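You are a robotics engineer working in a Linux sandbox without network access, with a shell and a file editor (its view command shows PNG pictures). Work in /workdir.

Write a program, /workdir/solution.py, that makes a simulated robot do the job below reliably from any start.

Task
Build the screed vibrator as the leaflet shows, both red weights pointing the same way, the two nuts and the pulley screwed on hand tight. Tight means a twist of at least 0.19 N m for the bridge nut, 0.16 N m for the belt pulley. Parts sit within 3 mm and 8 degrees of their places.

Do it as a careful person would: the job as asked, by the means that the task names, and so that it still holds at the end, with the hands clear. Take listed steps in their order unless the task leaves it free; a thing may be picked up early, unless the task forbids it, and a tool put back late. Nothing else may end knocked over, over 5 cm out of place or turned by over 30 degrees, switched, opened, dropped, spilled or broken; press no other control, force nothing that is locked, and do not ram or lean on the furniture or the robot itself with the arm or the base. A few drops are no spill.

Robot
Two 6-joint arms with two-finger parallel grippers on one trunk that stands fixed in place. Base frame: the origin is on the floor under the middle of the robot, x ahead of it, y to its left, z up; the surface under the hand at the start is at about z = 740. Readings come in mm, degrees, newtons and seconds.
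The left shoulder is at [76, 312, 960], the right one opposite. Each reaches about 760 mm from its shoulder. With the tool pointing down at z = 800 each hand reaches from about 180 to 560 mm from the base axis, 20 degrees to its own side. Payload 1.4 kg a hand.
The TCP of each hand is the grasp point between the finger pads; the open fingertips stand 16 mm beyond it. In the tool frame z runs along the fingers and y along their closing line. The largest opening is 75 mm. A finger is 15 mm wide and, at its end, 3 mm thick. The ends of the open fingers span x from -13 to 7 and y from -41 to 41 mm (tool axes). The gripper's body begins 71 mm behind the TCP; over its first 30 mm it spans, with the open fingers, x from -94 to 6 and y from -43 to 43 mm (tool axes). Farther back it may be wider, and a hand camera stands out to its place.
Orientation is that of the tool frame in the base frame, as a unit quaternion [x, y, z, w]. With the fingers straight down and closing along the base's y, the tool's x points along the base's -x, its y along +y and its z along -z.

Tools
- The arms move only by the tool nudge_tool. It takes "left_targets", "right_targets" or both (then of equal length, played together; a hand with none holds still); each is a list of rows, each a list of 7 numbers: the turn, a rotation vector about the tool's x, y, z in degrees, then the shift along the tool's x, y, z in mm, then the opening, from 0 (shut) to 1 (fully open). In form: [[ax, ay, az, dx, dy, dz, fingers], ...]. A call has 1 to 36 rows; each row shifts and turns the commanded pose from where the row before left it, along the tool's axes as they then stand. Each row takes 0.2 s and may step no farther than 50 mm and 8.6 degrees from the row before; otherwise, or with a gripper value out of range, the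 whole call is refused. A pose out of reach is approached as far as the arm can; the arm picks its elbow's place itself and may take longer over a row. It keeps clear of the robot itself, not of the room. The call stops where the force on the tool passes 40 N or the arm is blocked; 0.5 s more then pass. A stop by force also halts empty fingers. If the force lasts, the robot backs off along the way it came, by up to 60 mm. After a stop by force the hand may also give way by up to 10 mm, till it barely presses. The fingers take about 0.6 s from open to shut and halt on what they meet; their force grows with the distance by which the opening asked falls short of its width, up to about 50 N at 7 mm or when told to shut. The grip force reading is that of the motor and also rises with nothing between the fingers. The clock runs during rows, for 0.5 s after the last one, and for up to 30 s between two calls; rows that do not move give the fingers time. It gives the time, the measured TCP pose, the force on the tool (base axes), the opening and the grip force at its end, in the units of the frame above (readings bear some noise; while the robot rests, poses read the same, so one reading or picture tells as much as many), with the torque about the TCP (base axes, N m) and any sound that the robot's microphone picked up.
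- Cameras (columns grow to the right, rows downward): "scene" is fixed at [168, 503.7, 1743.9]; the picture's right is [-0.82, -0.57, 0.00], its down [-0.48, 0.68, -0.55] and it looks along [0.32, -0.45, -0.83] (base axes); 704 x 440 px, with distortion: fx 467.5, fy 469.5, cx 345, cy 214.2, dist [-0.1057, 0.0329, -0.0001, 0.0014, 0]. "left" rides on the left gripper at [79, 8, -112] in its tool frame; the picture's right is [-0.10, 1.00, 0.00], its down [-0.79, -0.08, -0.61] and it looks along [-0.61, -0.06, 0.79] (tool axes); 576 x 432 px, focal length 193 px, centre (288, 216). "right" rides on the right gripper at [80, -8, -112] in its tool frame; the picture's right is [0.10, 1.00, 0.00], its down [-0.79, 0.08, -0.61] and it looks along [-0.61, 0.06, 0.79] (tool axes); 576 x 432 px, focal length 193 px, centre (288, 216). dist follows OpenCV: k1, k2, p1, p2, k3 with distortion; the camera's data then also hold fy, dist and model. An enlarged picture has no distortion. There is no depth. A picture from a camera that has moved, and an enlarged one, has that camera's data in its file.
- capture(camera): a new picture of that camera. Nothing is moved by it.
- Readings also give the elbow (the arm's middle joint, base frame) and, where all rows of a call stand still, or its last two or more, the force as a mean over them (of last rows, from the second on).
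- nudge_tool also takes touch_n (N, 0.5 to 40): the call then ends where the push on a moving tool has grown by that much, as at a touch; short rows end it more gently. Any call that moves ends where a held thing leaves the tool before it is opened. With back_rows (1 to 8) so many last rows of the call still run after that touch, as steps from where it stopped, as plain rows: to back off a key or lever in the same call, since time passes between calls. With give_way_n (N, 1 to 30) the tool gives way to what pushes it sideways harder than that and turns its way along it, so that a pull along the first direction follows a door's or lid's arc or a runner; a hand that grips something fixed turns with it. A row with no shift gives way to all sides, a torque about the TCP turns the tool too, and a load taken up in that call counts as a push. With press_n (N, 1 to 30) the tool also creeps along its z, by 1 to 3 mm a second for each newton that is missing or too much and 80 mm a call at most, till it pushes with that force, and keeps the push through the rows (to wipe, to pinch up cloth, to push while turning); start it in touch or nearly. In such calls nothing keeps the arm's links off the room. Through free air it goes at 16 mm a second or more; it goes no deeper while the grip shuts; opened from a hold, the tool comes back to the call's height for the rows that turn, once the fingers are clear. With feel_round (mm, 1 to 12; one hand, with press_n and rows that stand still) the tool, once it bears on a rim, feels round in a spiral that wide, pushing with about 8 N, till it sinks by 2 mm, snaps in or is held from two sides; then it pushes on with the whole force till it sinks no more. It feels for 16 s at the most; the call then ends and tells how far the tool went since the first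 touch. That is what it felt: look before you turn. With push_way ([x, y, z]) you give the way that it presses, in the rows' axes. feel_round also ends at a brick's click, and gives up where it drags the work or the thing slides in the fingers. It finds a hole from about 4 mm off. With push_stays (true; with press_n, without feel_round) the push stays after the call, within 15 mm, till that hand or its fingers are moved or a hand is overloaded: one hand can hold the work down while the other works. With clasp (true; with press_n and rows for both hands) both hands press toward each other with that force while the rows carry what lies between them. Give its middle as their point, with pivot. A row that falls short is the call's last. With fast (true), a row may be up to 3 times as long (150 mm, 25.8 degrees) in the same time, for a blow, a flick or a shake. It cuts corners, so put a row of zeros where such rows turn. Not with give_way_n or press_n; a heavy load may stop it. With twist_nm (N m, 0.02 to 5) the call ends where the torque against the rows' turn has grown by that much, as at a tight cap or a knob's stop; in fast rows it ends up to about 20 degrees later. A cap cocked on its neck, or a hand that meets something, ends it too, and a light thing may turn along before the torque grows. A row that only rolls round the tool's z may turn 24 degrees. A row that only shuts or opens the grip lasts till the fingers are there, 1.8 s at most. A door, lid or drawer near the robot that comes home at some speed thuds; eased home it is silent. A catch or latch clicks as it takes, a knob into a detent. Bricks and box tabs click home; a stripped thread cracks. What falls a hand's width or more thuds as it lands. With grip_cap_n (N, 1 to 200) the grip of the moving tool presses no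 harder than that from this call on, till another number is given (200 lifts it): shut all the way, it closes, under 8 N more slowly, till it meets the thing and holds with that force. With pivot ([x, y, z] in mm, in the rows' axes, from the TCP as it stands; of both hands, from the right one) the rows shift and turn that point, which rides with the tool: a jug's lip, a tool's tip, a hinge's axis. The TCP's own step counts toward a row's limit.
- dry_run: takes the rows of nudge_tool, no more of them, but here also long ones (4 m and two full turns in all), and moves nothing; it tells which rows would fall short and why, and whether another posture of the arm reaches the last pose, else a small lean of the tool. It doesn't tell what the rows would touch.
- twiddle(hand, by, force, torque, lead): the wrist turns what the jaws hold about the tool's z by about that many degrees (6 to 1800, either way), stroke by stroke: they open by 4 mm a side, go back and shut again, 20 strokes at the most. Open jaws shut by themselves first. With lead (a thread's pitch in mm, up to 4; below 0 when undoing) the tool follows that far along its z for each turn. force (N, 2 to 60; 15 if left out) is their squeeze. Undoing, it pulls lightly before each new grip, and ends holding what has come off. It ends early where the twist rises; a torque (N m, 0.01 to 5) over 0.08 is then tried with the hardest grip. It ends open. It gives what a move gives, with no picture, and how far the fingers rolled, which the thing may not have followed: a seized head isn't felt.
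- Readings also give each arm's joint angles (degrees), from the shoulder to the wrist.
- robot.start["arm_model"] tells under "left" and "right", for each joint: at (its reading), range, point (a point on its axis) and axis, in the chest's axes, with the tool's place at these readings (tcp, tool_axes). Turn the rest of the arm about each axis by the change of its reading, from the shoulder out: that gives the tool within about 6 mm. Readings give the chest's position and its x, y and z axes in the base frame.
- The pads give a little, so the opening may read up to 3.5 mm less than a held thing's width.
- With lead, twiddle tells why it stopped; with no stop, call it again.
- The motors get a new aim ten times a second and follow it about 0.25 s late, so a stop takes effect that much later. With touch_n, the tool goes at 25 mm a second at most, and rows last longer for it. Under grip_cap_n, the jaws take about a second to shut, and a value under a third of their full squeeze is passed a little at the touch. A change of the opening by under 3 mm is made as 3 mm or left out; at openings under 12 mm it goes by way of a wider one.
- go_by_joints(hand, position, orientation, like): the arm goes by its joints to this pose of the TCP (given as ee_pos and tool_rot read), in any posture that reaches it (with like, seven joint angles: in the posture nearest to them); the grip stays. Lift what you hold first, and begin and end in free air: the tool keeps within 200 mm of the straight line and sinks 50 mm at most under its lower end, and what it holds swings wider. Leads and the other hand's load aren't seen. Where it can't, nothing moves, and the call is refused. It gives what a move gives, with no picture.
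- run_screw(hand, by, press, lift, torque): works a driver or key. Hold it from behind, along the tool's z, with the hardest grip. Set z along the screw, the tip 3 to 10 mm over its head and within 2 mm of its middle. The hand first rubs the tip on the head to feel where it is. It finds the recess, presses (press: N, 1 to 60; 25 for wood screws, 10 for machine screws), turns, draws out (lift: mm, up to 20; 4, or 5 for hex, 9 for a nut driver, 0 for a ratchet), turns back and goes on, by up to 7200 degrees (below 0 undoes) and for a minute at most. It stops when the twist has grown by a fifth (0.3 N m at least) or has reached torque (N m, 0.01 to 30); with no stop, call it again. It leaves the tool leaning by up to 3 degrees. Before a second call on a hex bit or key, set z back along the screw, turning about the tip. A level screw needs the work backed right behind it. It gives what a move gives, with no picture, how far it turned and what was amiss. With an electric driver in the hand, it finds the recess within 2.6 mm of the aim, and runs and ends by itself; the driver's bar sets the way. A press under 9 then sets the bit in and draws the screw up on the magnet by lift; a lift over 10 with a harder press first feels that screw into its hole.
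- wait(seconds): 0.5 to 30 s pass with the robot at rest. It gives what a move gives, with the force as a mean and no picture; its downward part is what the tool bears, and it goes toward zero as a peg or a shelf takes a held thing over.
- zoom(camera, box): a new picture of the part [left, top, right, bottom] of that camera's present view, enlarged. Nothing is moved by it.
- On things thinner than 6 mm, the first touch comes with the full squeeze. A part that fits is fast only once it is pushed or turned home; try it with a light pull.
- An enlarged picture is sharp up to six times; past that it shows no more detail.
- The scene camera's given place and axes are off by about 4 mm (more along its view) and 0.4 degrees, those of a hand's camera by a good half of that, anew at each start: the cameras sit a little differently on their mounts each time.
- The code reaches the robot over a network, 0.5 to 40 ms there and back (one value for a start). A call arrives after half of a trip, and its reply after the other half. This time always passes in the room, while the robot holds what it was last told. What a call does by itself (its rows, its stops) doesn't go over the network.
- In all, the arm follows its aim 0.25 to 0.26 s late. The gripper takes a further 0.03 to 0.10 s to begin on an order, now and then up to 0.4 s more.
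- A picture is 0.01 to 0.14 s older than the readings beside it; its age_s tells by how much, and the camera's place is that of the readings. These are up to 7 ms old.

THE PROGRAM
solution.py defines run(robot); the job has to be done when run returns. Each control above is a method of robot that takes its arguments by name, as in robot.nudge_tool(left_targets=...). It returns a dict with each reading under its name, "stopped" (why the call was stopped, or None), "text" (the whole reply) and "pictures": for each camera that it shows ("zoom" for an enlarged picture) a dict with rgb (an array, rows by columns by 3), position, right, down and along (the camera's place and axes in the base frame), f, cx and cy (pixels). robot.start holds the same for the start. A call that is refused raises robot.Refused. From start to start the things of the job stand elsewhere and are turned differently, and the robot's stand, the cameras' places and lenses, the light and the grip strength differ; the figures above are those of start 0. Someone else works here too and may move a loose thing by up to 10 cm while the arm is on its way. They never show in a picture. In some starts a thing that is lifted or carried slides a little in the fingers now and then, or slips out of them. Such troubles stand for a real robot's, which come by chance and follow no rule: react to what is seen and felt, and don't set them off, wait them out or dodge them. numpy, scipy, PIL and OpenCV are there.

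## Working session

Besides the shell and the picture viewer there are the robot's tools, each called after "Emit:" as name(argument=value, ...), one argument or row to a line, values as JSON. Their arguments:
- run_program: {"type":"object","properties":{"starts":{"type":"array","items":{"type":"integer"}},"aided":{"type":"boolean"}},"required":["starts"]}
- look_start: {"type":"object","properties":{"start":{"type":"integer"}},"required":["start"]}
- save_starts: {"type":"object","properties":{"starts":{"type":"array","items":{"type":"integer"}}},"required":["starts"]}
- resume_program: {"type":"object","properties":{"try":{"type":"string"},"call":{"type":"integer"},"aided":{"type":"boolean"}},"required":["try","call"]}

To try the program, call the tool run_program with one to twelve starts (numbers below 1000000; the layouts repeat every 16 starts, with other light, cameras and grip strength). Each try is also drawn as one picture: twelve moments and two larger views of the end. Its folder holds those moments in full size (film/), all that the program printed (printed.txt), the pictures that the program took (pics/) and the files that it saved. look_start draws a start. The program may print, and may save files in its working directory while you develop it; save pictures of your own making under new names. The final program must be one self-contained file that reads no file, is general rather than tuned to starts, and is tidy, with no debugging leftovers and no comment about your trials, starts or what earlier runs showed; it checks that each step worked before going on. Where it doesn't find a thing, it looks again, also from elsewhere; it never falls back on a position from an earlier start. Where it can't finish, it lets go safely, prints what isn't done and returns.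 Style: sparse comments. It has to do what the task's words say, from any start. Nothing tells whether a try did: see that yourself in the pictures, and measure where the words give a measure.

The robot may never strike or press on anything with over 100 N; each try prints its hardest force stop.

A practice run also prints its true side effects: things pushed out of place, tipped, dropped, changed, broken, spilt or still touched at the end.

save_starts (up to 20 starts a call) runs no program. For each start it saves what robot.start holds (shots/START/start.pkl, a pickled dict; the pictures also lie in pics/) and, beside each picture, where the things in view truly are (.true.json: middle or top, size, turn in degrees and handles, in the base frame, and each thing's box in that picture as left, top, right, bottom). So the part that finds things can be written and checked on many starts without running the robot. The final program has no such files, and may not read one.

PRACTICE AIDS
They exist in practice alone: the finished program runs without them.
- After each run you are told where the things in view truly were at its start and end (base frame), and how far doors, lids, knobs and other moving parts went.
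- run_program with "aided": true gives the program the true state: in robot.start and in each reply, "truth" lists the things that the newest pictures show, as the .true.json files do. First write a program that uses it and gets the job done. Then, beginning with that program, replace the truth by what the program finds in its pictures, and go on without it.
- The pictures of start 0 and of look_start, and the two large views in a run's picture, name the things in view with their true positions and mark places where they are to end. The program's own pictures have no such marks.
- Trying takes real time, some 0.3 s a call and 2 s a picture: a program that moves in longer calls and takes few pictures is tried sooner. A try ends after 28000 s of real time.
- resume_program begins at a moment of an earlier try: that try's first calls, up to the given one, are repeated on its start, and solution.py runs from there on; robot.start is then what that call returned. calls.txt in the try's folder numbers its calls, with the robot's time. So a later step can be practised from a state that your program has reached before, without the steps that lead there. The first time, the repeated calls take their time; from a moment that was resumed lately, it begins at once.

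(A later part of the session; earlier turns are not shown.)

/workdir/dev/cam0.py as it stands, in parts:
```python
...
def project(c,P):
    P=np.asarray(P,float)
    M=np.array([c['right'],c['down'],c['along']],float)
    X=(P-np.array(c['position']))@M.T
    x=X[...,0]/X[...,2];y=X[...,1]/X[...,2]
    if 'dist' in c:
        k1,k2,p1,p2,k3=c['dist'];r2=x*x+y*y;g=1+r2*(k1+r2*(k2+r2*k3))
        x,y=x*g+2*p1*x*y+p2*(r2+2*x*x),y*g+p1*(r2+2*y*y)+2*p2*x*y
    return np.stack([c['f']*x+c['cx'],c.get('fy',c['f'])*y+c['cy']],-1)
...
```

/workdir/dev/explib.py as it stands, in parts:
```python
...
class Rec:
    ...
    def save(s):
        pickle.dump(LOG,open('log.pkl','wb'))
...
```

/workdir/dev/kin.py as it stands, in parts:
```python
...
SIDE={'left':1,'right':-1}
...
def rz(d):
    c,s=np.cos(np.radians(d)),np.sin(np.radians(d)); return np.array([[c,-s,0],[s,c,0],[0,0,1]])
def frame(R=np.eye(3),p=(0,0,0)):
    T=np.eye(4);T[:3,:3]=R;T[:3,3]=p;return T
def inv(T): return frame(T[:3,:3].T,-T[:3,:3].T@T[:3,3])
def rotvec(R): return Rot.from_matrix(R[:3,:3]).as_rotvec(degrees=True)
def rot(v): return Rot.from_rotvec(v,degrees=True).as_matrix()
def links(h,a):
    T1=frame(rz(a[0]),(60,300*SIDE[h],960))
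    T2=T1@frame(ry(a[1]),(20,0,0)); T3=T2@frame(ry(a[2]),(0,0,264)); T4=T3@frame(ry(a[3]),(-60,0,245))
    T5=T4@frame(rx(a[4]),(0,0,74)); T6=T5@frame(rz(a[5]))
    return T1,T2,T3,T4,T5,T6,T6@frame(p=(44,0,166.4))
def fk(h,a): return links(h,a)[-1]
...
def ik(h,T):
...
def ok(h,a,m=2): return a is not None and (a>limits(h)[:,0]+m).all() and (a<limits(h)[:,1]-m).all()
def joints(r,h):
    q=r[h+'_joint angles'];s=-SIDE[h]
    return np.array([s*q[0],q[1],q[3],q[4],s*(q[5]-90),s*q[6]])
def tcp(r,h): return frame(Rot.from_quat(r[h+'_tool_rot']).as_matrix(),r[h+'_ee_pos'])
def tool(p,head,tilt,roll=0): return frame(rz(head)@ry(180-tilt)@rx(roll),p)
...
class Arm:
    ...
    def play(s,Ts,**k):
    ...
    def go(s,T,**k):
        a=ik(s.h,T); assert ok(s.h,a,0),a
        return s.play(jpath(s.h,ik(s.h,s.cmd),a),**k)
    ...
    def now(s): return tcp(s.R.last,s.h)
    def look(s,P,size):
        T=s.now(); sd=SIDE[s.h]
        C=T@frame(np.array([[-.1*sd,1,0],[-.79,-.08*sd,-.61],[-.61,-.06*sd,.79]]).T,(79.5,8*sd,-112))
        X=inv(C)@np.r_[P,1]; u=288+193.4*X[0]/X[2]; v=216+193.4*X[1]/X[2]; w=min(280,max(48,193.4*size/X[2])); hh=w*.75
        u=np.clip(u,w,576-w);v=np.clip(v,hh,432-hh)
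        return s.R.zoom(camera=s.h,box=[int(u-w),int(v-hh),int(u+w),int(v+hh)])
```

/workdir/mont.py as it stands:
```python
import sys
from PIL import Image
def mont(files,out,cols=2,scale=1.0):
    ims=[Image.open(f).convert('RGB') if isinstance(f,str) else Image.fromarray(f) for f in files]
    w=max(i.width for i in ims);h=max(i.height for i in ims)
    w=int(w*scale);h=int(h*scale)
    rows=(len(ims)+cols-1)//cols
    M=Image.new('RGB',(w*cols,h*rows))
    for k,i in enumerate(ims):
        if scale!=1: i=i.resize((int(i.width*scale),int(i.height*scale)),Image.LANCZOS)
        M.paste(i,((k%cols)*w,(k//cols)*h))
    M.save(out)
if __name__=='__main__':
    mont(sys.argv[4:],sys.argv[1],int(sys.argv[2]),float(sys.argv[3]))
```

View /workdir/v/a.png

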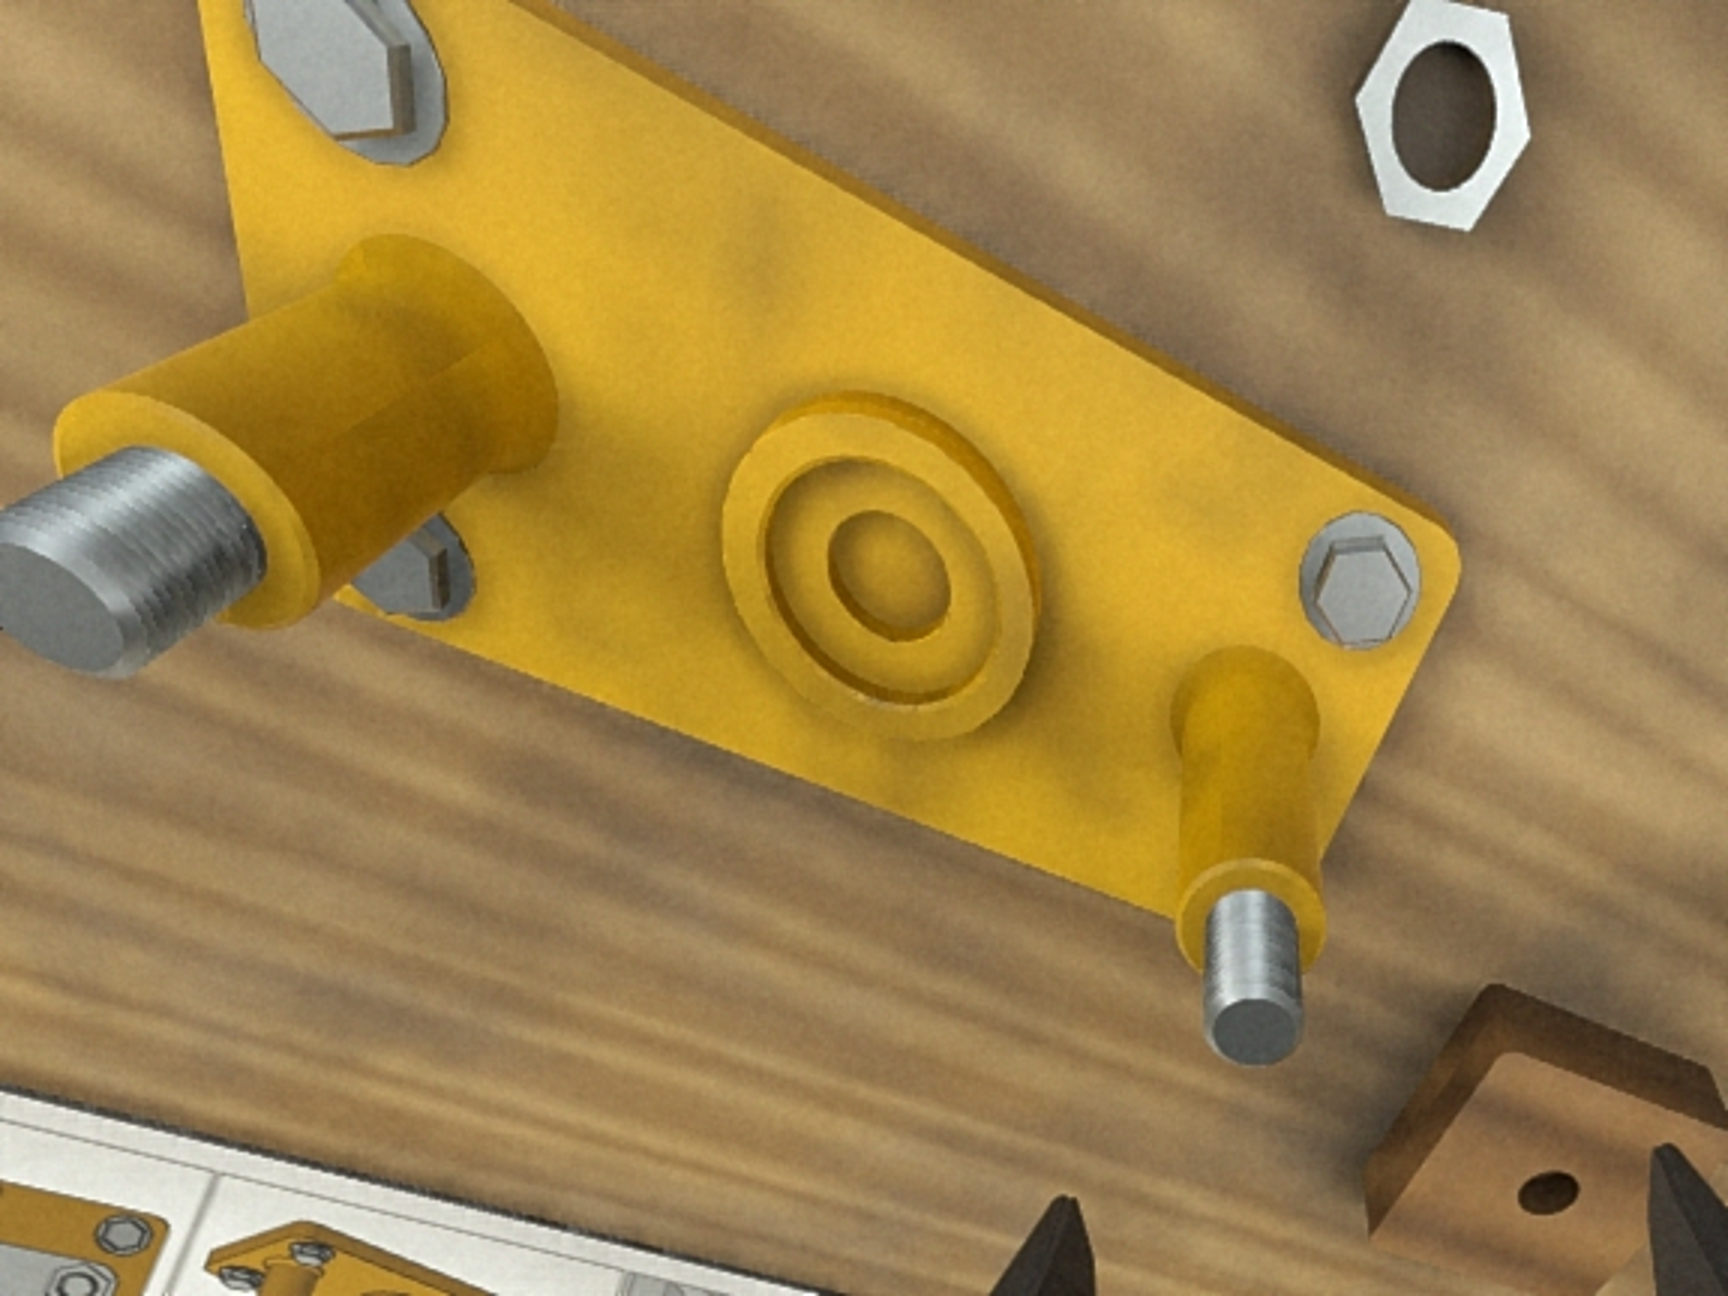

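```bash
cd /workdir; cat > dev/vis.py <<'EOF'
import numpy as np, cv2
from kin import *

def circle(r,n=48):
    a=np.arange(n)*2*np.pi/n
    return r*np.c_[np.cos(a),np.sin(a)]
def hexagon(flats,turn=0):
    return circle(flats/np.sqrt(3),6)@rz(turn)[:2,:2].T
def rounded(hx,hy,r):
    a=np.radians(np.arange(0,91,22.5)); arc=r*np.c_[np.cos(a),np.sin(a)]+(hx-r,hy-r)
    return np.vstack([arc,arc[::-1]*(-1,1),-arc,arc[::-1]*(1,-1)])

class Outline:
    def __init__(s,o):
        s.radius=float(o) if np.isscalar(o) else None
        s.xy=circle(o) if s.radius else np.array(o,float)
        if not s.radius:
            d=s.along(400)[0]; s.ang=np.arctan2(d[:,1],d[:,0]); s.rad=np.hypot(*d.T)
            k=np.argsort(s.ang); s.ang,s.rad=s.ang[k],s.rad[k]
    def along(s,n):
        if s.radius:
            c=circle(1,n); return s.radius*c,c[:,::-1]*(-1,1)
        e=np.roll(s.xy,-1,0)-s.xy; L=np.hypot(*e.T); c=np.r_[0,np.cumsum(L)]
        t=(np.arange(n)+.5)/n*c[-1]; i=np.searchsorted(c,t)-1
        return s.xy[i]+e[i]*((t-c[i])/L[i])[:,None],e[i]/L[i,None]
    def depth(s,x,y):
        return (s.radius or np.interp(np.arctan2(y,x),s.ang,s.rad))-np.hypot(x,y)
    def length(s): return np.hypot(*(np.roll(s.xy,-1,0)-s.xy).T).sum()

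class Solid:
    """Upright prism with an optional bore; edges: t(op), b(ottom), s(ides), i(nner top), j (inner bottom)."""
    def __init__(s,outline,z0,z1,bore=None,at=(0,0),edges='tbsij',step=2.,counts=None):
        s.out=Outline(outline); s.bore=None if bore is None else Outline(bore)
        s.z0,s.z1,s.at,s.edges=z0,z1,np.array(at,float),edges
        s.counts=counts or [max(12,int(s.out.length()/step)),max(12,int(s.bore.length()/step)) if s.bore else 0,max(2,int((z1-z0)/step))]
        P,D=[np.zeros((0,3))],[np.zeros((0,3))]
        for key,o,z,n in (('t',s.out,z1,0),('b',s.out,z0,0),('i',s.bore,z1,1),('j',s.bore,z0,1)):
            if key in edges and o:
                p,d=o.along(s.counts[n]); P.append(np.c_[p+s.at,np.full(len(p),z)]); D.append(np.c_[d,np.zeros(len(p))])
        s.P,s.D=np.vstack(P),np.vstack(D)
    def samples(s,eye):
        if 's' not in s.edges: return s.P,s.D
        e=eye[:2]-s.at; b=np.arctan2(e[1],e[0])
        if s.out.radius:
            w=np.arccos(min(1,s.out.radius/np.hypot(*e))); xy=s.out.radius*np.array([[np.cos(b+k*w),np.sin(b+k*w)] for k in (-1,1)])
        elif len(s.out.xy)==6: xy=s.out.xy
        else:
            v=s.out.xy-e; ang=np.arctan2(v@(-e[1],e[0]),-v@e); xy=s.out.xy[[ang.argmin(),ang.argmax()]]
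        n=s.counts[2]; z=s.z0+(np.arange(n)+.5)/n*(s.z1-s.z0)
        P=np.c_[np.repeat(xy+s.at,n,0),np.tile(z,len(xy))]
        return np.vstack([s.P,P]),np.vstack([s.D,np.tile((0,0,1.),(len(P),1))])
    def hides(s,P,eye):
        V=eye-P; vz=np.where(abs(V[:,2])<1e-6,1e-6,V[:,2])
        ta,tb=(s.z0+.15-P[:,2])/vz,(s.z1-.15-P[:,2])/vz
        t0,t1=np.clip(np.minimum(ta,tb),0,1),np.clip(np.maximum(ta,tb),0,1)
        q=P[:,:2]-s.at; v2=(V[:,:2]**2).sum(1)+1e-9; tm=-(q*V[:,:2]).sum(1)/v2
        half=np.sqrt(np.maximum(0,(s.out.xy**2).sum(1).max()-((q+tm[:,None]*V[:,:2])**2).sum(1))/v2)
        t0,t1=np.maximum(t0,tm-half),np.minimum(t1,tm+half)
        k=np.flatnonzero(t1>t0); out=np.zeros(len(P),bool)
        if len(k):
            t=t0[k,None]+(t1-t0)[k,None]*np.linspace(0,1,9)
            x,y=q[k,:1]+t*V[k,:1],q[k,1:2]+t*V[k,1:2]
            inside=s.out.depth(x,y)>.25
            if s.bore: inside&=s.bore.depth(x,y)<-.25
            out[k]=inside.any(1)
        return out

def apply(T,P): return P@T[:3,:3].T+T[:3,3]
def all_samples(shape,eye):
    P,D=zip(*(s.samples(eye) for s in shape)); return np.vstack(P),np.vstack(D)
def hidden(shape,P,eye):
    return np.any([s.hides(P,eye) for s in shape],0)

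class View:
    def __init__(s,pic):
        s.rgb=pic['rgb']; s.f,s.c=pic['f'],np.array([pic['cx'],pic['cy']])-.5
        R=np.array([pic['right'],pic['down'],pic['along']],float).T
        s.told=frame(Rot.from_matrix(R).as_matrix(),pic['position']); s.T=s.told
        s.img=cv2.GaussianBlur(np.sqrt(s.rgb.astype(np.float32)+8)*16,(0,0),.8)
        s.size=np.array(s.rgb.shape[1::-1]); s.blockers=[]
    def pixels(s,X): return s.f*X[...,:2]/np.maximum(X[...,2:],1e-3)+s.c
    def inside(s,uv,m=3): return ((uv>m)&(uv<s.size-1-m)).all(-1)
    def sample(s,uv,img=None):
        uv=uv.astype(np.float32)
        return cv2.remap(s.img if img is None else img,uv[...,0],uv[...,1],cv2.INTER_LINEAR,borderMode=cv2.BORDER_REPLICATE)
    def edges(s,shape,T,others=()):
        """Visible edge samples of a shape at pose T (camera frame): points, pixels, pixel normals."""
        eye=inv(T)[:3,3]; P,D=all_samples(shape,eye); X=apply(T,P); uv=s.pixels(X)
        keep=(X[:,2]>20)&s.inside(uv)&~hidden(shape,P,eye)
        for sh,To in (*others,*s.blockers):
            keep&=~hidden(sh,apply(inv(To),X),inv(To)[:3,3])
        d=s.pixels(X+.2*D@T[:3,:3].T)-uv; L=np.hypot(*d.T); keep&=L>.04*s.f/X[:,2]
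        s.keep=keep
        return P[keep],uv[keep],(d[:,::-1]*(1,-1))[keep]/L[keep,None]
    def profiles(s,uv,n,reach):
        k=np.arange(-reach-1,reach+1.1,.5); t=n[:,::-1]*(1,-1)
        line=uv[:,None]+k[:,None]*n[:,None]
        p=sum(s.sample(line+o*t[:,None]) for o in (-1.5,0,1.5))/3
        return k[1:-1],np.linalg.norm(p[:,2:]-p[:,:-2],axis=2)
    def match(s,uv,n,sigma):
        """Offset along each normal to the likeliest edge, and its weight."""
        k,g=s.profiles(uv,n,int(2.5*sigma+1))
        a,b,c=g[:,:-2],g[:,1:-1],g[:,2:]; peak=(b>=a)&(b>c)
        at=k[1:-1]+.25*(a-c)/np.minimum(a-2*b+c,-1e-6)
        w=peak*b*b/(b*b+100)*np.exp(-.5*(np.where(peak,at,0)/sigma)**2)
        i=w.argmax(1); j=np.arange(len(i))
        return np.where(peak[j,i],at[j,i],0),w[j,i]

def refine(view,shape,T,prior=None,sigmas=(6,4,3,2,1.5,1,1),others=()):
    """Edge fit of the pose T (camera frame); prior: (pose, 6 sigmas in the shape's axes, degrees and mm)."""
    for sigma in sigmas:
        P,uv,n=view.edges(shape,T,others)
        if len(P)<10: return T,0.,np.eye(6)*1e6
        d,w=view.match(uv,n,sigma)
        X=apply(T,P); g=np.c_[n,-(n*X[:,:2]).sum(1)/X[:,2]]*view.f/X[:,2:]@T[:3,:3]
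        J=np.c_[np.radians(np.cross(P,g)),g]; x=np.zeros(6)
        H0,b0=np.eye(6)*1e-3,np.zeros(6)
        if prior:
            E=inv(T)@prior[0]; H0=np.diag(1/np.square(prior[1])); b0=H0@np.r_[rotvec(E),E[:3,3]]
        for _ in range(4):
            u=w/(1+((d-J@x)/(.5*sigma))**2)/(1+sigma)**2
            H=J.T@(J*u[:,None])+H0; x=np.linalg.solve(H,J.T@(u*d)+b0)
        T=T@frame(rot(x[:3]),x[3:])
    return T,float(np.mean(np.minimum(1,2*w)*(abs(d-J@x)<1))),np.linalg.inv(H)

def draw(view,shape,T,im=None,scale=2,others=(),col=None):
    if im is None: im=cv2.resize(view.rgb,None,fx=scale,fy=scale,interpolation=cv2.INTER_CUBIC)
    P,uv,n=view.edges(shape,T,others)
    if len(P):
        d,w=view.match(uv,n,1.)
        for p,q in zip((uv+.5)*scale-.5,w): cv2.circle(im,tuple(np.round(p*16).astype(int)),14,col or ((0,255,0) if q>.3 else (255,0,255)),-1,cv2.LINE_AA,4)
    return im
EOF
cat > dev/data.py <<'EOF'
import pickle,json,glob,os,numpy as np
from PIL import Image
from vis import *
def load(run):
    d=glob.glob(f'/workdir/runs/{run:03d}_*')[0]
    L=pickle.load(open(d+'/log.pkl','rb')); files=sorted(f for f in glob.glob(d+'/pics/*.png') if not os.path.basename(f).startswith('000'))
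    files.sort(key=lambda f:int(os.path.basename(f).split('_')[0]))
    out=[];last=dict(L[0][2]);k=0
    for i,(n,a,r) in enumerate(L[1:],1):
        if 'left_ee_pos' in r: last=r
        for cam,p in r['pictures'].items():
            p=dict(p);p['rgb']=np.array(Image.open(files[k]).convert('RGB'));v=View(p);v.file=files[k];k+=1
            v.hand=a['camera'];v.r=last;v.call=i;v.truth=r.get('truth');v.kind=n;out.append(v)
    return out
EOF
cat > dev/fitbase.py <<'EOF'
import sys;sys.path.insert(0,'/workdir/dev');sys.path.insert(0,'/workdir')
from data import *
from mont import mont
np.set_printoptions(precision=2,suppress=True,linewidth=160)
G=dict(hx=50,hy=98,cr=8,th=10,wx=35,wy=82,wr=12,wh=1.5,so=27,si=20.5,sh=12,sb=10.5,sf=5,py=72,pr=12.5,pz=90,tr=8,tz=120,tc=6.5,fr=15.5)
CN=None
def base(G):
    g=type('g',(),G);S=[]
    def add(*a,**k): S.append(Solid(*a,**k,counts=CN[len(S)] if CN else None))
    add(rounded(g.hx,g.hy,g.cr),0,g.th,edges='tb',step=4)
    for i in (-1,1):
        for j in (-1,1): add(g.wr,g.th,g.th+g.wh,at=(i*g.wx,j*g.wy),edges='t',step=3)
        add(g.pr,g.th+6,g.pz,at=(0,i*g.py),edges='ts',step=3)
        add(g.fr,g.th,g.th+1,at=(0,i*g.py),edges='b',step=4)
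        add(g.tr,g.pz,g.tz-1.5,at=(0,i*g.py),edges='bs')
        add(g.tc,g.tz-1.5,g.tz,at=(0,i*g.py),edges='t')
    add(g.so,g.th,g.th+g.sh,bore=g.si,edges='tbi',step=3)
    add(g.si,g.th,g.th+g.sf,bore=g.sb,edges='ti',step=3)
    return S
CN=[s.counts for s in base(G)]
def coarse(v,S,T):
    hsv=cv2.cvtColor(v.rgb,cv2.COLOR_RGB2HSV); m=((hsv[...,1]>185)&(hsv[...,0]>12)&(hsv[...,0]<35)).astype(np.float32)
    m=cv2.GaussianBlur(m,(0,0),3)
    gx,gy=np.meshgrid(np.arange(-70,71,6.),np.arange(-120,121,6.)); P=np.c_[gx.ravel(),gy.ravel(),np.full(gx.size,10.)]
    P=np.vstack([P]+[[(x,y*72,z) for x in range(-24,25,6) for y in (-1,1) for z in range(20,90,6)]])
    from scipy.optimize import minimize
    eye=inv(T)[:3,3]; ins=((abs(P[:,0])<50)&(abs(P[:,1])<98)&(P[:,2]==10))|hidden(S,P,eye)|((P[:,2]>10)&(abs(P[:,0])<12.5))
    sg=np.where(ins,1.,-1)
    def cost(x):
        uv=v.pixels(apply(frame(rot(x[:3]),x[3:]*3)@T,P)); return -(sg*(v.sample(uv[None],m)[0]*2-1)*v.inside(uv)).sum()/len(P)+1e-4*x@x
    best=min((np.array([a,b,c,0,0,0.]) for a in range(-8,9,2) for b in range(-8,9,2) for c in (-4,0,4)),key=cost)
    x=minimize(cost,best,method='Powell',options=dict(maxiter=4,xtol=.05)).x
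    return frame(rot(x[:3]),x[3:]*3)@T
def bundle(V,mk,G,free,n=4,sig=(3,2,1.5,1),others=lambda v:()):
    for it in range(n):
        S=mk(G); Ss=[mk({**G,k:G[k]+.05}) for k in free]; H=np.eye(len(free))*.5;b=np.zeros(len(free))
        for v in V:
            v.M,v.q,_=refine(v,S,v.M,sigmas=sig[it:it+1]*2,prior=getattr(v,'prior',None),others=others(v))
            P,uv,nn=v.edges(S,v.M,others(v)); d,w=v.match(uv,nn,sig[it]); w=w/(1+(d/sig[it])**2); T=v.M; eye=inv(T)[:3,3]
            X=apply(T,P); g=np.c_[nn,-(nn*X[:,:2]).sum(1)/X[:,2]]*v.f/X[:,2:]@T[:3,:3]; J=np.c_[np.radians(np.cross(P,g)),g]
            K=np.array([((all_samples(s,eye)[0][v.keep]-P)*g).sum(1)/.05 for s in Ss]).T
            H0=np.diag(1/np.square(v.prior[1]))*4 if getattr(v,'prior',None) else np.eye(6)*1e-3
            A=np.linalg.inv(J.T@(J*w[:,None])+H0); B=K.T@(J*w[:,None])
            H+=K.T@(K*w[:,None])-B@A@B.T; b+=K.T@(w*d)-B@A@(J.T@(w*d))
        for k,x in zip(free,np.linalg.solve(H,b)): G[k]=round(float(G[k]+x),2)
    print(G,np.round(np.mean([v.q for v in V]),2))
if __name__=='__main__':
    V=[v for v in load(4) if v.kind=='zoom']; S=base(G); B=frame(p=(502,47,740))
    for v in V:
        v.M,v.q,_=refine(v,S,coarse(v,S,inv(v.told)@B),sigmas=(8,6,6,4,4,3,3,2,2))
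    print(np.array([v.q for v in V]))
    for _ in range(3): bundle(V,base,G,[k for k in G if k!='py'])
    print(np.array([v.q for v in V]))
    mont([draw(v,base(G),v.M,scale=1.5) for v in V[1:44:11]],'/workdir/v/a.png',2)
    pickle.dump([(v.hand,v.r,v.told,v.M,v.q) for v in V],open('/workdir/v/cal4.pkl','wb'))
EOF
time python3 dev/fitbase.py
```

```text
[0.66 0.58 0.2  0.58 0.34 0.3  0.34 0.52 0.6  0.3  0.35 0.33 0.58 0.32 0.36 0.55 0.56 0.57 0.34 0.62 0.47 0.55 0.39 0.18 0.42 0.34 0.57 0.6  0.57 0.57 0.57
 0.6  0.68 0.53 0.6  0.56 0.34 0.4  0.46 0.52 0.62 0.41 0.23 0.57]
{'hx': 50.04, 'hy': 100.08, 'cr': 8.54, 'th': 11.7, 'wx': 34.96, 'wy': 82.07, 'wr': 12.1, 'wh': 1.15, 'so': 26.85, 'si': 20.33, 'sh': 12.99, 'sb': 10.9, 'sf': 6.81, 'py': 72, 'pr': 12.83, 'pz': 90.12, 'tr': 7.86, 'tz': 119.0, 'tc': 6.41, 'fr': 15.93} 0.73
{'hx': 50.06, 'hy': 100.08, 'cr': 8.61, 'th': 11.65, 'wx': 34.94, 'wy': 82.04, 'wr': 12.12, 'wh': 0.99, 'so': 26.86, 'si': 20.34, 'sh': 13.03, 'sb': 10.91, 'sf': 6.81, 'py': 72, 'pr': 12.87, 'pz': 89.76, 'tr': 7.87, 'tz': 118.73, 'tc': 6.41, 'fr': 15.94} 0.79
{'hx': 50.06, 'hy': 100.07, 'cr': 8.61, 'th': 11.65, 'wx': 34.94, 'wy': 82.04, 'wr': 12.12, 'wh': 0.99, 'so': 26.86, 'si': 20.34, 'sh': 13.03, 'sb': 10.91, 'sf': 6.82, 'py': 72, 'pr': 12.87, 'pz': 89.77, 'tr': 7.89, 'tz': 118.74, 'tc': 6.41, 'fr': 15.93} 0.8
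[0.88 0.89 0.22 0.9  0.34 0.3  0.88 0.88 0.9  0.87 0.89 0.85 0.8  0.89 0.89 0.88 0.89 0.86 0.9  0.91 0.87 0.88 0.89 0.2  0.88 0.8  0.88 0.91 0.91 0.86 0.88
 0.9  0.91 0.88 0.9  0.84 0.62 0.88 0.83 0.84 0.87 0.84 0.25 0.9 ]
real	0m15.627s
user	0m15.348s
sys	0m0.254s
```

View /workdir/v/a.png

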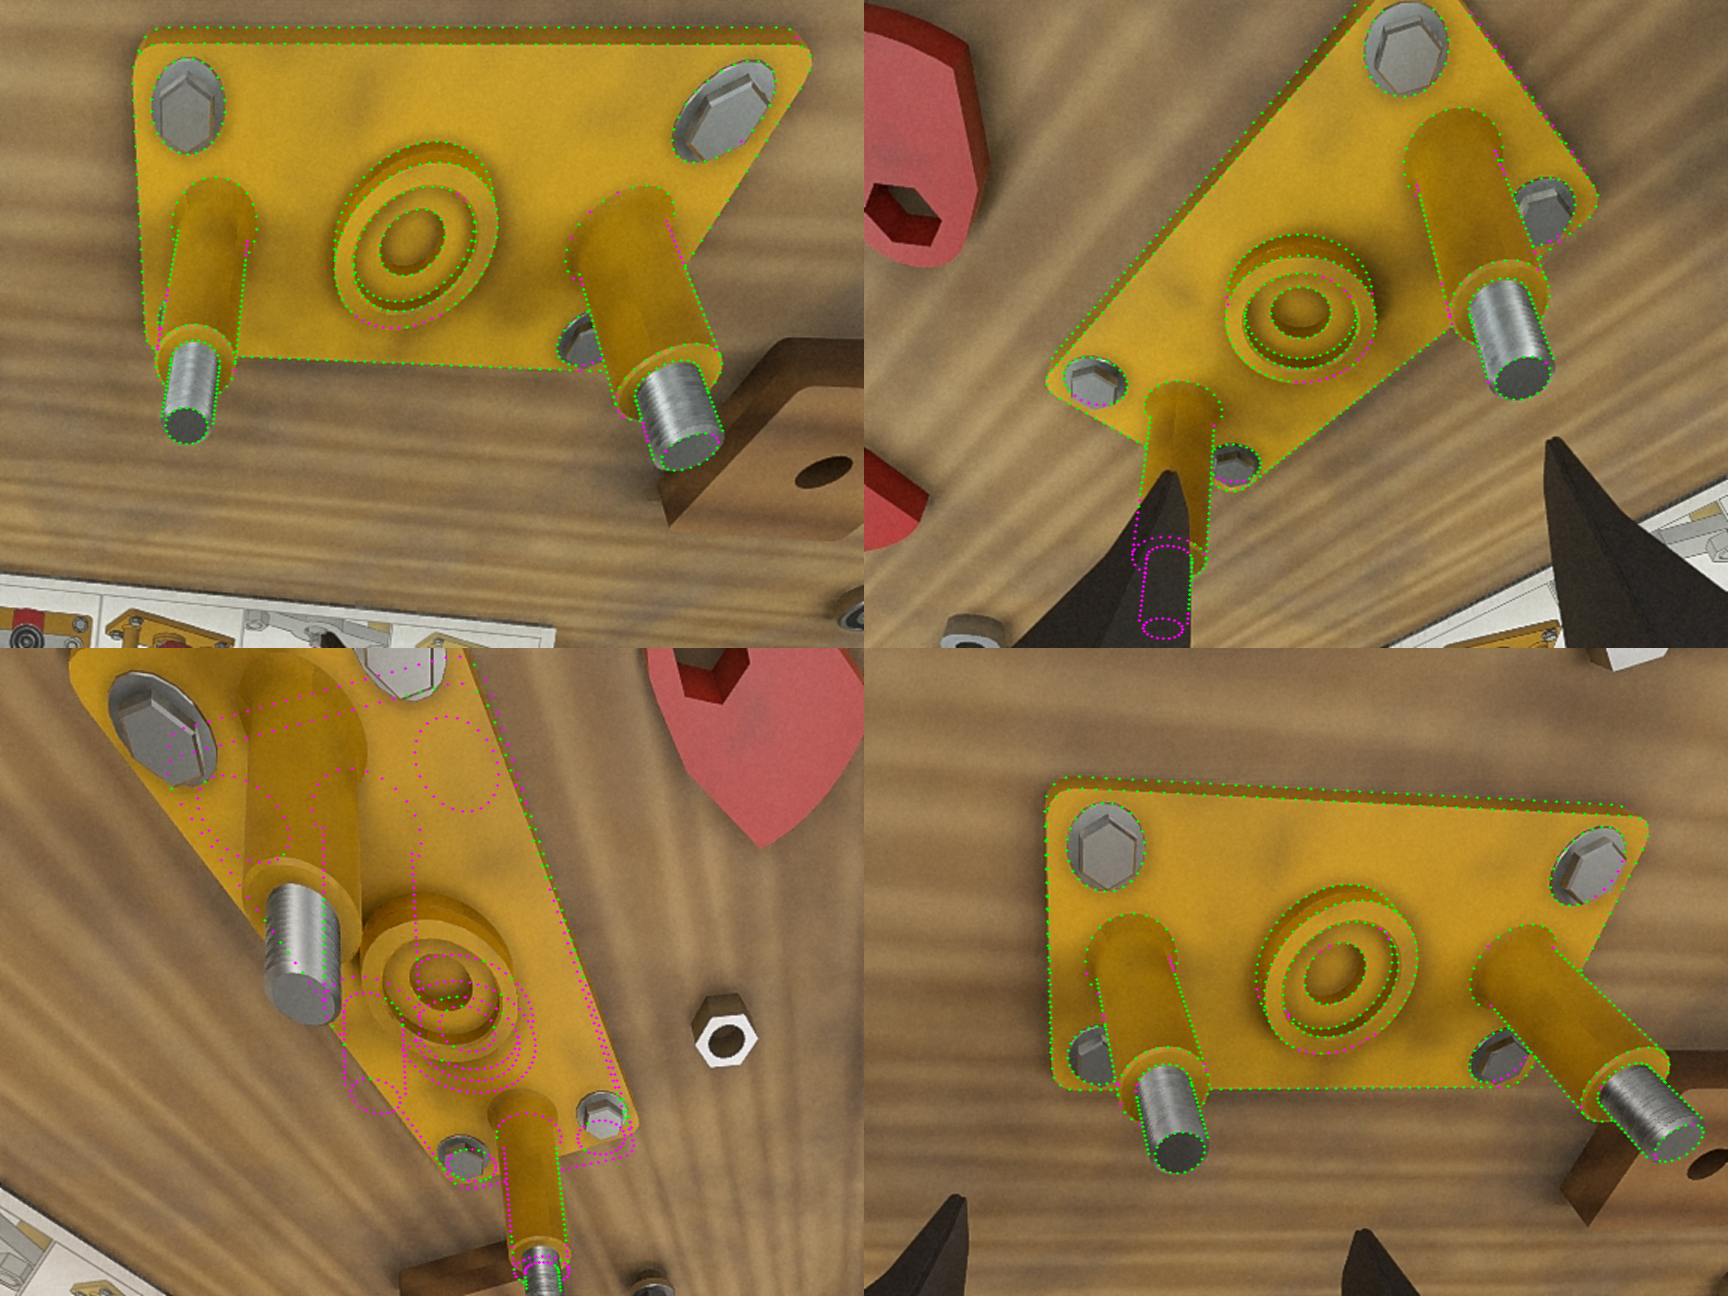

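```bash
cd /workdir
cat > dev/err1.py <<'EOF'
import sys;sys.path.insert(0,'/workdir/dev')
from data import *
from scipy.optimize import least_squares
np.set_printoptions(precision=2,suppress=True,linewidth=170)
D=[d for d in pickle.load(open('/workdir/v/cal4.pkl','rb')) if d[4]>.75]
def grav(h,a):
    T=links(h,a); ax=[T[0][:3,2],T[1][:3,1],T[2][:3,1],T[3][:3,1],T[4][:3,0],T[5][:3,2]]
    M=[(1,1.47,(0,0,132)),(2,.98,(-54,0,121)),(3,.47,(0,0,55)),(4,.4,(0,0,5)),(5,.7,(0,0,80))]
    tau=np.zeros(6)
    for k,m,c in M:
        p=apply(T[k],np.array(c,float))
        for j in range(k+1): tau[j]+=ax[j]@np.cross((p-T[j][:3,3])/1000,(0,0,-9.81*m))
    return tau
for h in ('left','right'):
    E=[d for d in D if d[0]==h]; X0=inv(tcp(E[0][1],h))@E[0][2]
    print(h,X0[:3].ravel(),np.std([(inv(tcp(d[1],h))@d[2])[:3,3] for d in E],0))
    A=np.array([joints(d[1],h) for d in E]); G=np.array([grav(h,a) for a in A]); B=frame(p=(502,47,740))
    prev=np.vstack([A[:1],A[:-1]])
    Xm=np.mean([(inv(tcp(d[1],h))@d[2]) for d in E],0); X0=frame(Rot.from_matrix(Xm[:3,:3]).as_matrix(),Xm[:3,3])
    def res(x,comp):
        Bx=B@frame(rz(x[2]),(x[0],x[1],0)); X=X0@frame(rot(x[9:12]),x[12:15]); o=[]
        for d,a,g in zip(E,A,G):
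            C=fk(h,a+x[3:9]+comp*x[15:21]*g)@inv(fk(h,a))@d[2]@inv(X0)@X; e=inv(C@inv(X))@Bx@inv(d[3])@inv(X)
            o.append(np.r_[rotvec(e)*3,e[:3,3]])
        return np.r_[np.ravel(o),x[:2]/5,x[2],x[3:9]/3,x[9:12]*3,x[12:15]/2,x[15:]/1]
    for comp in (0,1):
        s=least_squares(res,np.zeros(21),args=(comp,)); r=s.fun[:6*len(E)].reshape(-1,6)/[3,3,3,1,1,1]
        print(' B',s.x[:3],'off',s.x[3:9],'X',s.x[9:15],'comp',s.x[15:],'rms',r.std(0))
    print(np.c_[r,G[:,1:],np.sign(A-prev)])
EOF
python3 dev/err1.py
```

```text
left [  -0.1    -0.79   -0.61   79.85    1.     -0.08   -0.06    6.9    -0.     -0.61    0.79 -112.04] [0.3  0.23 0.17]
 B [14.37 -3.63 -1.28] off [-1.28 -0.09  0.3  -0.37 -0.83  2.95] X [ 0.09 -0.02  0.14 -1.6  -0.81 -7.44] comp [0. 0. 0. 0. 0. 0.] rms [0.17 0.07 0.11 0.56 0.92 0.48]
 B [12.86 -2.9  -1.23] off [-1.34 -1.61  0.89 -0.3  -0.88  2.85] X [-0.06  0.01  0.15 -1.51 -2.51 -5.6 ] comp [-0.    0.09 -0.04  0.44  1.53  0.  ] rms [0.12 0.08 0.11 0.53 0.82 0.31]
[[ 0.2   0.09 -0.14 -0.46  0.5  -0.26 12.09  5.16  0.16  0.11  0.    0.    0.    0.    0.    0.    0.  ]
 [-0.03 -0.17  0.02  0.5   0.58 -0.28 12.48  5.47  0.71  0.07  0.   -1.    1.   -1.   -1.    1.    1.  ]
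 [ 0.15  0.11  0.16  0.04 -0.66  0.1  10.45  5.36  0.3  -0.03 -0.    1.   -1.    1.    1.    1.    1.  ]
 [-0.01 -0.16  0.1  -0.38 -1.25 -0.59 11.96  5.16  0.51 -0.03  0.   -1.    1.   -1.    1.    1.    1.  ]
 [-0.13 -0.03 -0.08  0.87  0.57  0.19 12.4   5.15  0.33 -0.05  0.   -1.    1.   -1.    1.    1.   -1.  ]
 [ 0.09 -0.08  0.01  0.61 -0.74 -0.34 12.22  5.24  0.29  0.2   0.    1.   -1.    1.   -1.   -1.   -1.  ]
 [-0.02 -0.01 -0.08 -1.35  1.1   0.49 10.63  5.71  0.57  0.02 -0.   -1.   -1.    1.   -1.    1.   -1.  ]
 [ 0.08  0.01  0.11 -0.71 -0.76  0.02  8.94  5.81  0.67 -0.07 -0.    1.   -1.    1.    1.    1.    1.  ]
 [-0.05 -0.08  0.05 -0.01  0.24 -0.35  9.9   5.98  1.02  0.06 -0.   -1.    1.    1.   -1.   -1.   -1.  ]
 [-0.01 -0.07  0.07 -0.04 -0.68 -0.32 11.39  5.56  0.42 -0.02  0.    1.    1.   -1.    1.    1.    1.  ]
 [-0.15  0.07  0.05  0.5   0.75  0.22 10.33  5.96  0.82 -0.06 -0.   -1.   -1.    1.   -1.    1.   -1.  ]
 [ 0.18  0.11  0.14  0.27 -1.36 -0.22  8.88  5.69  0.55  0.08  0.    1.   -1.    1.    1.   -1.   -1.  ]
 [-0.12 -0.02 -0.03 -0.18  1.22 -0.06 11.16  5.71  0.57 -0.09 -0.   -1.    1.   -1.    1.    1.    1.  ]
 [-0.12  0.02 -0.18  0.11  0.57  0.56 12.25  5.22  0.19  0.1   0.   -1.    1.   -1.    1.   -1.   -1.  ]
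 [ 0.13 -0.    0.17  0.4  -0.85 -0.27 11.05  5.95  0.85  0.08 -0.    1.   -1.    1.   -1.    1.   -1.  ]
 [-0.14 -0.06 -0.13 -0.14  0.91 -0.06 11.36  5.48  0.48 -0.02  0.   -1.    1.   -1.    1.    1.    1.  ]
 [-0.03 -0.02 -0.04  0.27  0.35  0.06 11.73  5.52  0.54  0.02  0.   -1.    1.   -1.   -1.   -1.   -1.  ]
 [ 0.04  0.03  0.07  0.85 -0.94 -0.09 10.96  5.27  0.15  0.2   0.    1.   -1.    1.    1.   -1.   -1.  ]
 [-0.23 -0.01 -0.2   0.24  0.24  0.47 11.45  5.39  0.32  0.2  -0.   -1.    1.   -1.   -1.   -1.    1.  ]]
right [   0.1    -0.79   -0.61   79.02    1.      0.07    0.06   -7.31   -0.     -0.61    0.79 -112.61] [0.18 0.21 0.12]
 B [8.85 5.12 0.54] off [ 0.19  1.55 -1.74  3.51  1.23  1.  ] X [-0.2  -0.01  0.16 -1.97 -0.73  0.64] comp [0. 0. 0. 0. 0. 0.] rms [0.15 0.15 0.13 1.65 1.46 0.59]
 B [8.46 4.58 0.62] off [0.16 1.6  0.57 2.79 1.32 0.92] X [-0.28  0.09  0.22 -1.73 -1.96  1.38] comp [-0.   -0.02 -0.43  1.51  0.5   0.  ] rms [0.16 0.15 0.11 1.32 1.34 0.65]
[[-0.25  0.1  -0.14  4.71 -2.71  0.75 12.11  5.12  0.76 -0.05  0.    0.    0.    0.    0.    0.    0.  ]
 [ 0.13  0.22  0.14  0.24 -1.78 -0.73 11.83  5.71  0.59  0.13 -0.    1.   -1.    1.   -1.   -1.   -1.  ]
 [ 0.14  0.16  0.1   0.1  -1.21  0.4  11.44  5.51  0.41 -0.11  0.    1.   -1.   -1.    1.    1.    1.  ]
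 [-0.2  -0.17 -0.13  0.46  1.47 -0.17 12.32  5.37  0.66 -0.12  0.   -1.    1.   -1.    1.    1.    1.  ]
 [ 0.15 -0.06  0.07 -0.8  -1.04  0.39 11.8   5.64  0.65 -0.05 -0.    1.   -1.    1.   -1.   -1.   -1.  ]
 [-0.09 -0.26  0.02  0.33  0.98 -0.72 12.2   5.17  0.49 -0.17  0.   -1.    1.   -1.    1.    1.    1.  ]
 [-0.04 -0.09  0.07  0.4  -0.91  1.07 11.86  5.94  0.8  -0.16  0.    1.   -1.    1.   -1.    1.   -1.  ]
 [ 0.04 -0.02 -0.13 -0.59  1.1   0.04 11.91  5.75  0.68 -0.04  0.   -1.    1.   -1.    1.   -1.   -1.  ]
 [-0.24 -0.12 -0.15 -0.33  1.94  0.21 11.73  5.69  0.76 -0.08  0.   -1.   -1.   -1.    1.    1.    1.  ]
 [ 0.25  0.    0.19 -0.9  -0.14 -0.4  11.36  5.25  0.53 -0.   -0.    1.    1.   -1.    1.   -1.   -1.  ]
 [ 0.15 -0.08 -0.03  1.15  0.03  0.9  10.88  5.89  0.81  0.02 -0.    1.   -1.    1.   -1.   -1.    1.  ]
 [ 0.09  0.06 -0.07 -0.62  0.73 -1.28 12.36  5.45  0.48  0.03 -0.   -1.    1.   -1.    1.   -1.    1.  ]
 [-0.24 -0.04 -0.06 -0.54  0.22  0.7  12.96  5.84  0.76 -0.22 -0.    1.    1.    1.   -1.    1.    1.  ]
 [ 0.12  0.03  0.06 -0.73 -1.59  0.05 12.56  5.88  0.82  0.08  0.   -1.   -1.    1.   -1.   -1.   -1.  ]
 [-0.11 -0.32 -0.14  0.4   1.77 -0.15  9.6   6.12  0.98  0.1   0.   -1.   -1.    1.   -1.   -1.   -1.  ]
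 [-0.25 -0.04 -0.04 -1.07 -1.17  0.8  12.86  5.98  0.94 -0.11  0.    1.    1.   -1.    1.    1.    1.  ]
 [-0.04  0.14 -0.04 -1.16  2.05  0.14 10.92  5.55  0.52  0.16 -0.   -1.   -1.    1.    1.   -1.   -1.  ]
 [ 0.04  0.24  0.13  0.73  0.41 -0.95 12.37  5.33  0.47  0.19  0.    1.    1.   -1.    1.   -1.    1.  ]
 [ 0.   -0.11  0.18 -1.62 -0.62 -0.52 11.34  5.21  0.45 -0.15 -0.    0.   -1.    1.    1.    1.    1.  ]]
```

```bash
cd /workdir
cat > dev/e3.py <<'EOF'
def run(robot):
    R=Rec(robot); rng=np.random.default_rng(2)
    off={'left':np.array([-1.28,-.09,.3,-.37,-.83,2.95]),'right':np.array([.19,1.55,-1.74,3.51,1.23,1.])}
    parts={'left':[((527,433,746),40),((502,280,791),75),((337,166,746),35),((421,115,746),30)],'right':[((433,-167,749),60),((572,-321,747),125),((401,-424,750),50)]}
    for h in ('left','right'):
        A=Arm(R,h); home=A.cmd.copy()
        for B,size in parts[h]:
            B=np.array(B,float); n=0
            az=np.degrees(np.arctan2(B[1]-300*SIDE[h],B[0]-60))
            while n<6:
                hd=az+rng.uniform(-80,80);tl=rng.uniform(0,40)
                p=np.r_[B[:2]+rng.uniform(-90,130,2),rng.uniform(885,915) if h=='left' else rng.uniform(810,860)]
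                T=tool(p,hd,tl)
                C=T@[80,0,-112,1]; d=T[:3,:3].T@(B-C[:3]); ang=np.degrees(np.arctan2(-d[0],d[2]))
                if not ok(h,ik(h,T),6) or not(5<ang<29) or abs(d[1]/d[2])>.3 or (h=='right' and p[1]>-170): continue
                n+=1; a=ik(h,T); A.go(fk(h,a-off[h])); r=R.wait(seconds=.5)
                A.look(apply(A.now()@inv(fk(h,joints(r,h)+off[h])),B),size)
        A.go(home)
        if h=='left': A.go(fk(h,np.array([70,4,94,81,0,0.])))
        else: break
    A.go(tool((400,-150,900),25,20))
    for g in (1,.7,.32,0):
        A.g=g; A.play([A.cmd]*5); print(R.last['right_opening']); R.zoom(camera='right',box=[208,156,368,276])
    A.g=1
    c=robot.start['pictures']['scene']; al=np.array(c['along']); z=-np.array(c['right'])
    for y in (al,-al,np.cross(z,al),-np.cross(z,al)):
        Rm=Rot.from_matrix(np.c_[np.cross(y,z),y,z]).as_matrix(); T=frame(Rm,(560,60,1130)); a=ik('right',T); print(a)
        if not ok('right',a): continue
        A.go(T); A.play([A.cmd]*3); X=np.array([c['right'],c['down'],c['along']])@(apply(T,np.array([0,0,-110.]))-c['position'])
        u,v=c['cx']+c['f']*X[0]/X[2],c['cy']+c['f']*X[1]/X[2]
        R.zoom(camera='scene',box=[int(u-130),int(v-100),int(u+130),int(v+100)])
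    R.save()
def apply(T,P): return P@T[:3,:3].T+T[:3,3]
EOF
cat dev/explib.py dev/kin.py dev/e3.py > solution.py
```

```text
(no output)
```

Emit:
run_program(
  starts=[0],
)

```text
start 0: the program ran to its end; ended at 179 s after 144 calls; force stops 0; side effects: none; picture: runs/005_start0/film.png
truly, at the start (base frame, mm): sealed bearing middle [527.0, 433.0, 746.0], turned -153.0 degrees; vibrator shaft middle [502.0, 280.0, 791.0], turned -90.0 degrees; eccentric weight middle [395.0, 4.0, 749.0], turned -145.0 degrees; brass spacer middle [337.0, 166.0, 746.0], turned -17.0 degrees; eccentric weight middle [433.0, -167.0, 749.0], turned 69.0 degrees; sealed bearing middle [712.0, 381.0, 746.0], turned 69.0 degrees; bearing bridge middle [572.0, -321.0, 747.0], turned 118.0 degrees; bridge nut middle [421.0, 115.0, 746.0], turned 77.0 degrees; bridge nut middle [514.0, 329.0, 746.0], turned 152.0 degrees; belt pulley middle [401.0, -424.0, 750.0], turned -50.0 degrees
truly, at the end (base frame, mm): sealed bearing middle [527.0, 433.0, 746.0], turned -153.0 degrees; vibrator shaft middle [502.0, 280.0, 791.0], turned -90.0 degrees; eccentric weight middle [395.0, 4.0, 749.0], turned -145.0 degrees; brass spacer middle [337.0, 166.0, 746.0], turned -17.0 degrees; eccentric weight middle [433.0, -167.0, 749.0], turned 69.0 degrees; sealed bearing middle [712.0, 381.0, 746.0], turned 69.0 degrees; bearing bridge middle [572.0, -321.0, 747.0], turned 118.0 degrees; bridge nut middle [421.0, 115.0, 746.0], turned 77.0 degrees; bridge nut middle [514.0, 329.0, 746.0], turned 152.0 degrees; belt pulley middle [401.0, -424.0, 750.0], turned -50.0 degrees; leaflet middle [847.0, 6.0, 873.0], turned -92.0 degrees; shaft block middle [600.0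, 250.0, 755.0], turned -90.0 degrees
75.0
53.0
24.0
0.0
[  40.74   27.48   96.82  -34.3     5.87 -123.51]
[ 31.41  24.27  90.08 -24.36  -3.45  56.49]
[ 39.17  23.93  87.73 -21.65   4.31 -33.51]
[ 32.99  28.06  98.98 -37.03  -1.87 146.49]
```

```bash
cd /workdir; d=$(ls -d runs/* | tail -1); echo $d; ls $d/pics/*zoom.png | wc -l; python3 mont.py v/a.png 4 0.85 $(ls $d/pics/*zoom.png | sed -n '1p;2p;7p;8p;9p;13p;14p;19p;25p;26p;31p;32p;37p;38p;43p;45p')
```

```text
runs/005_start0
48
```

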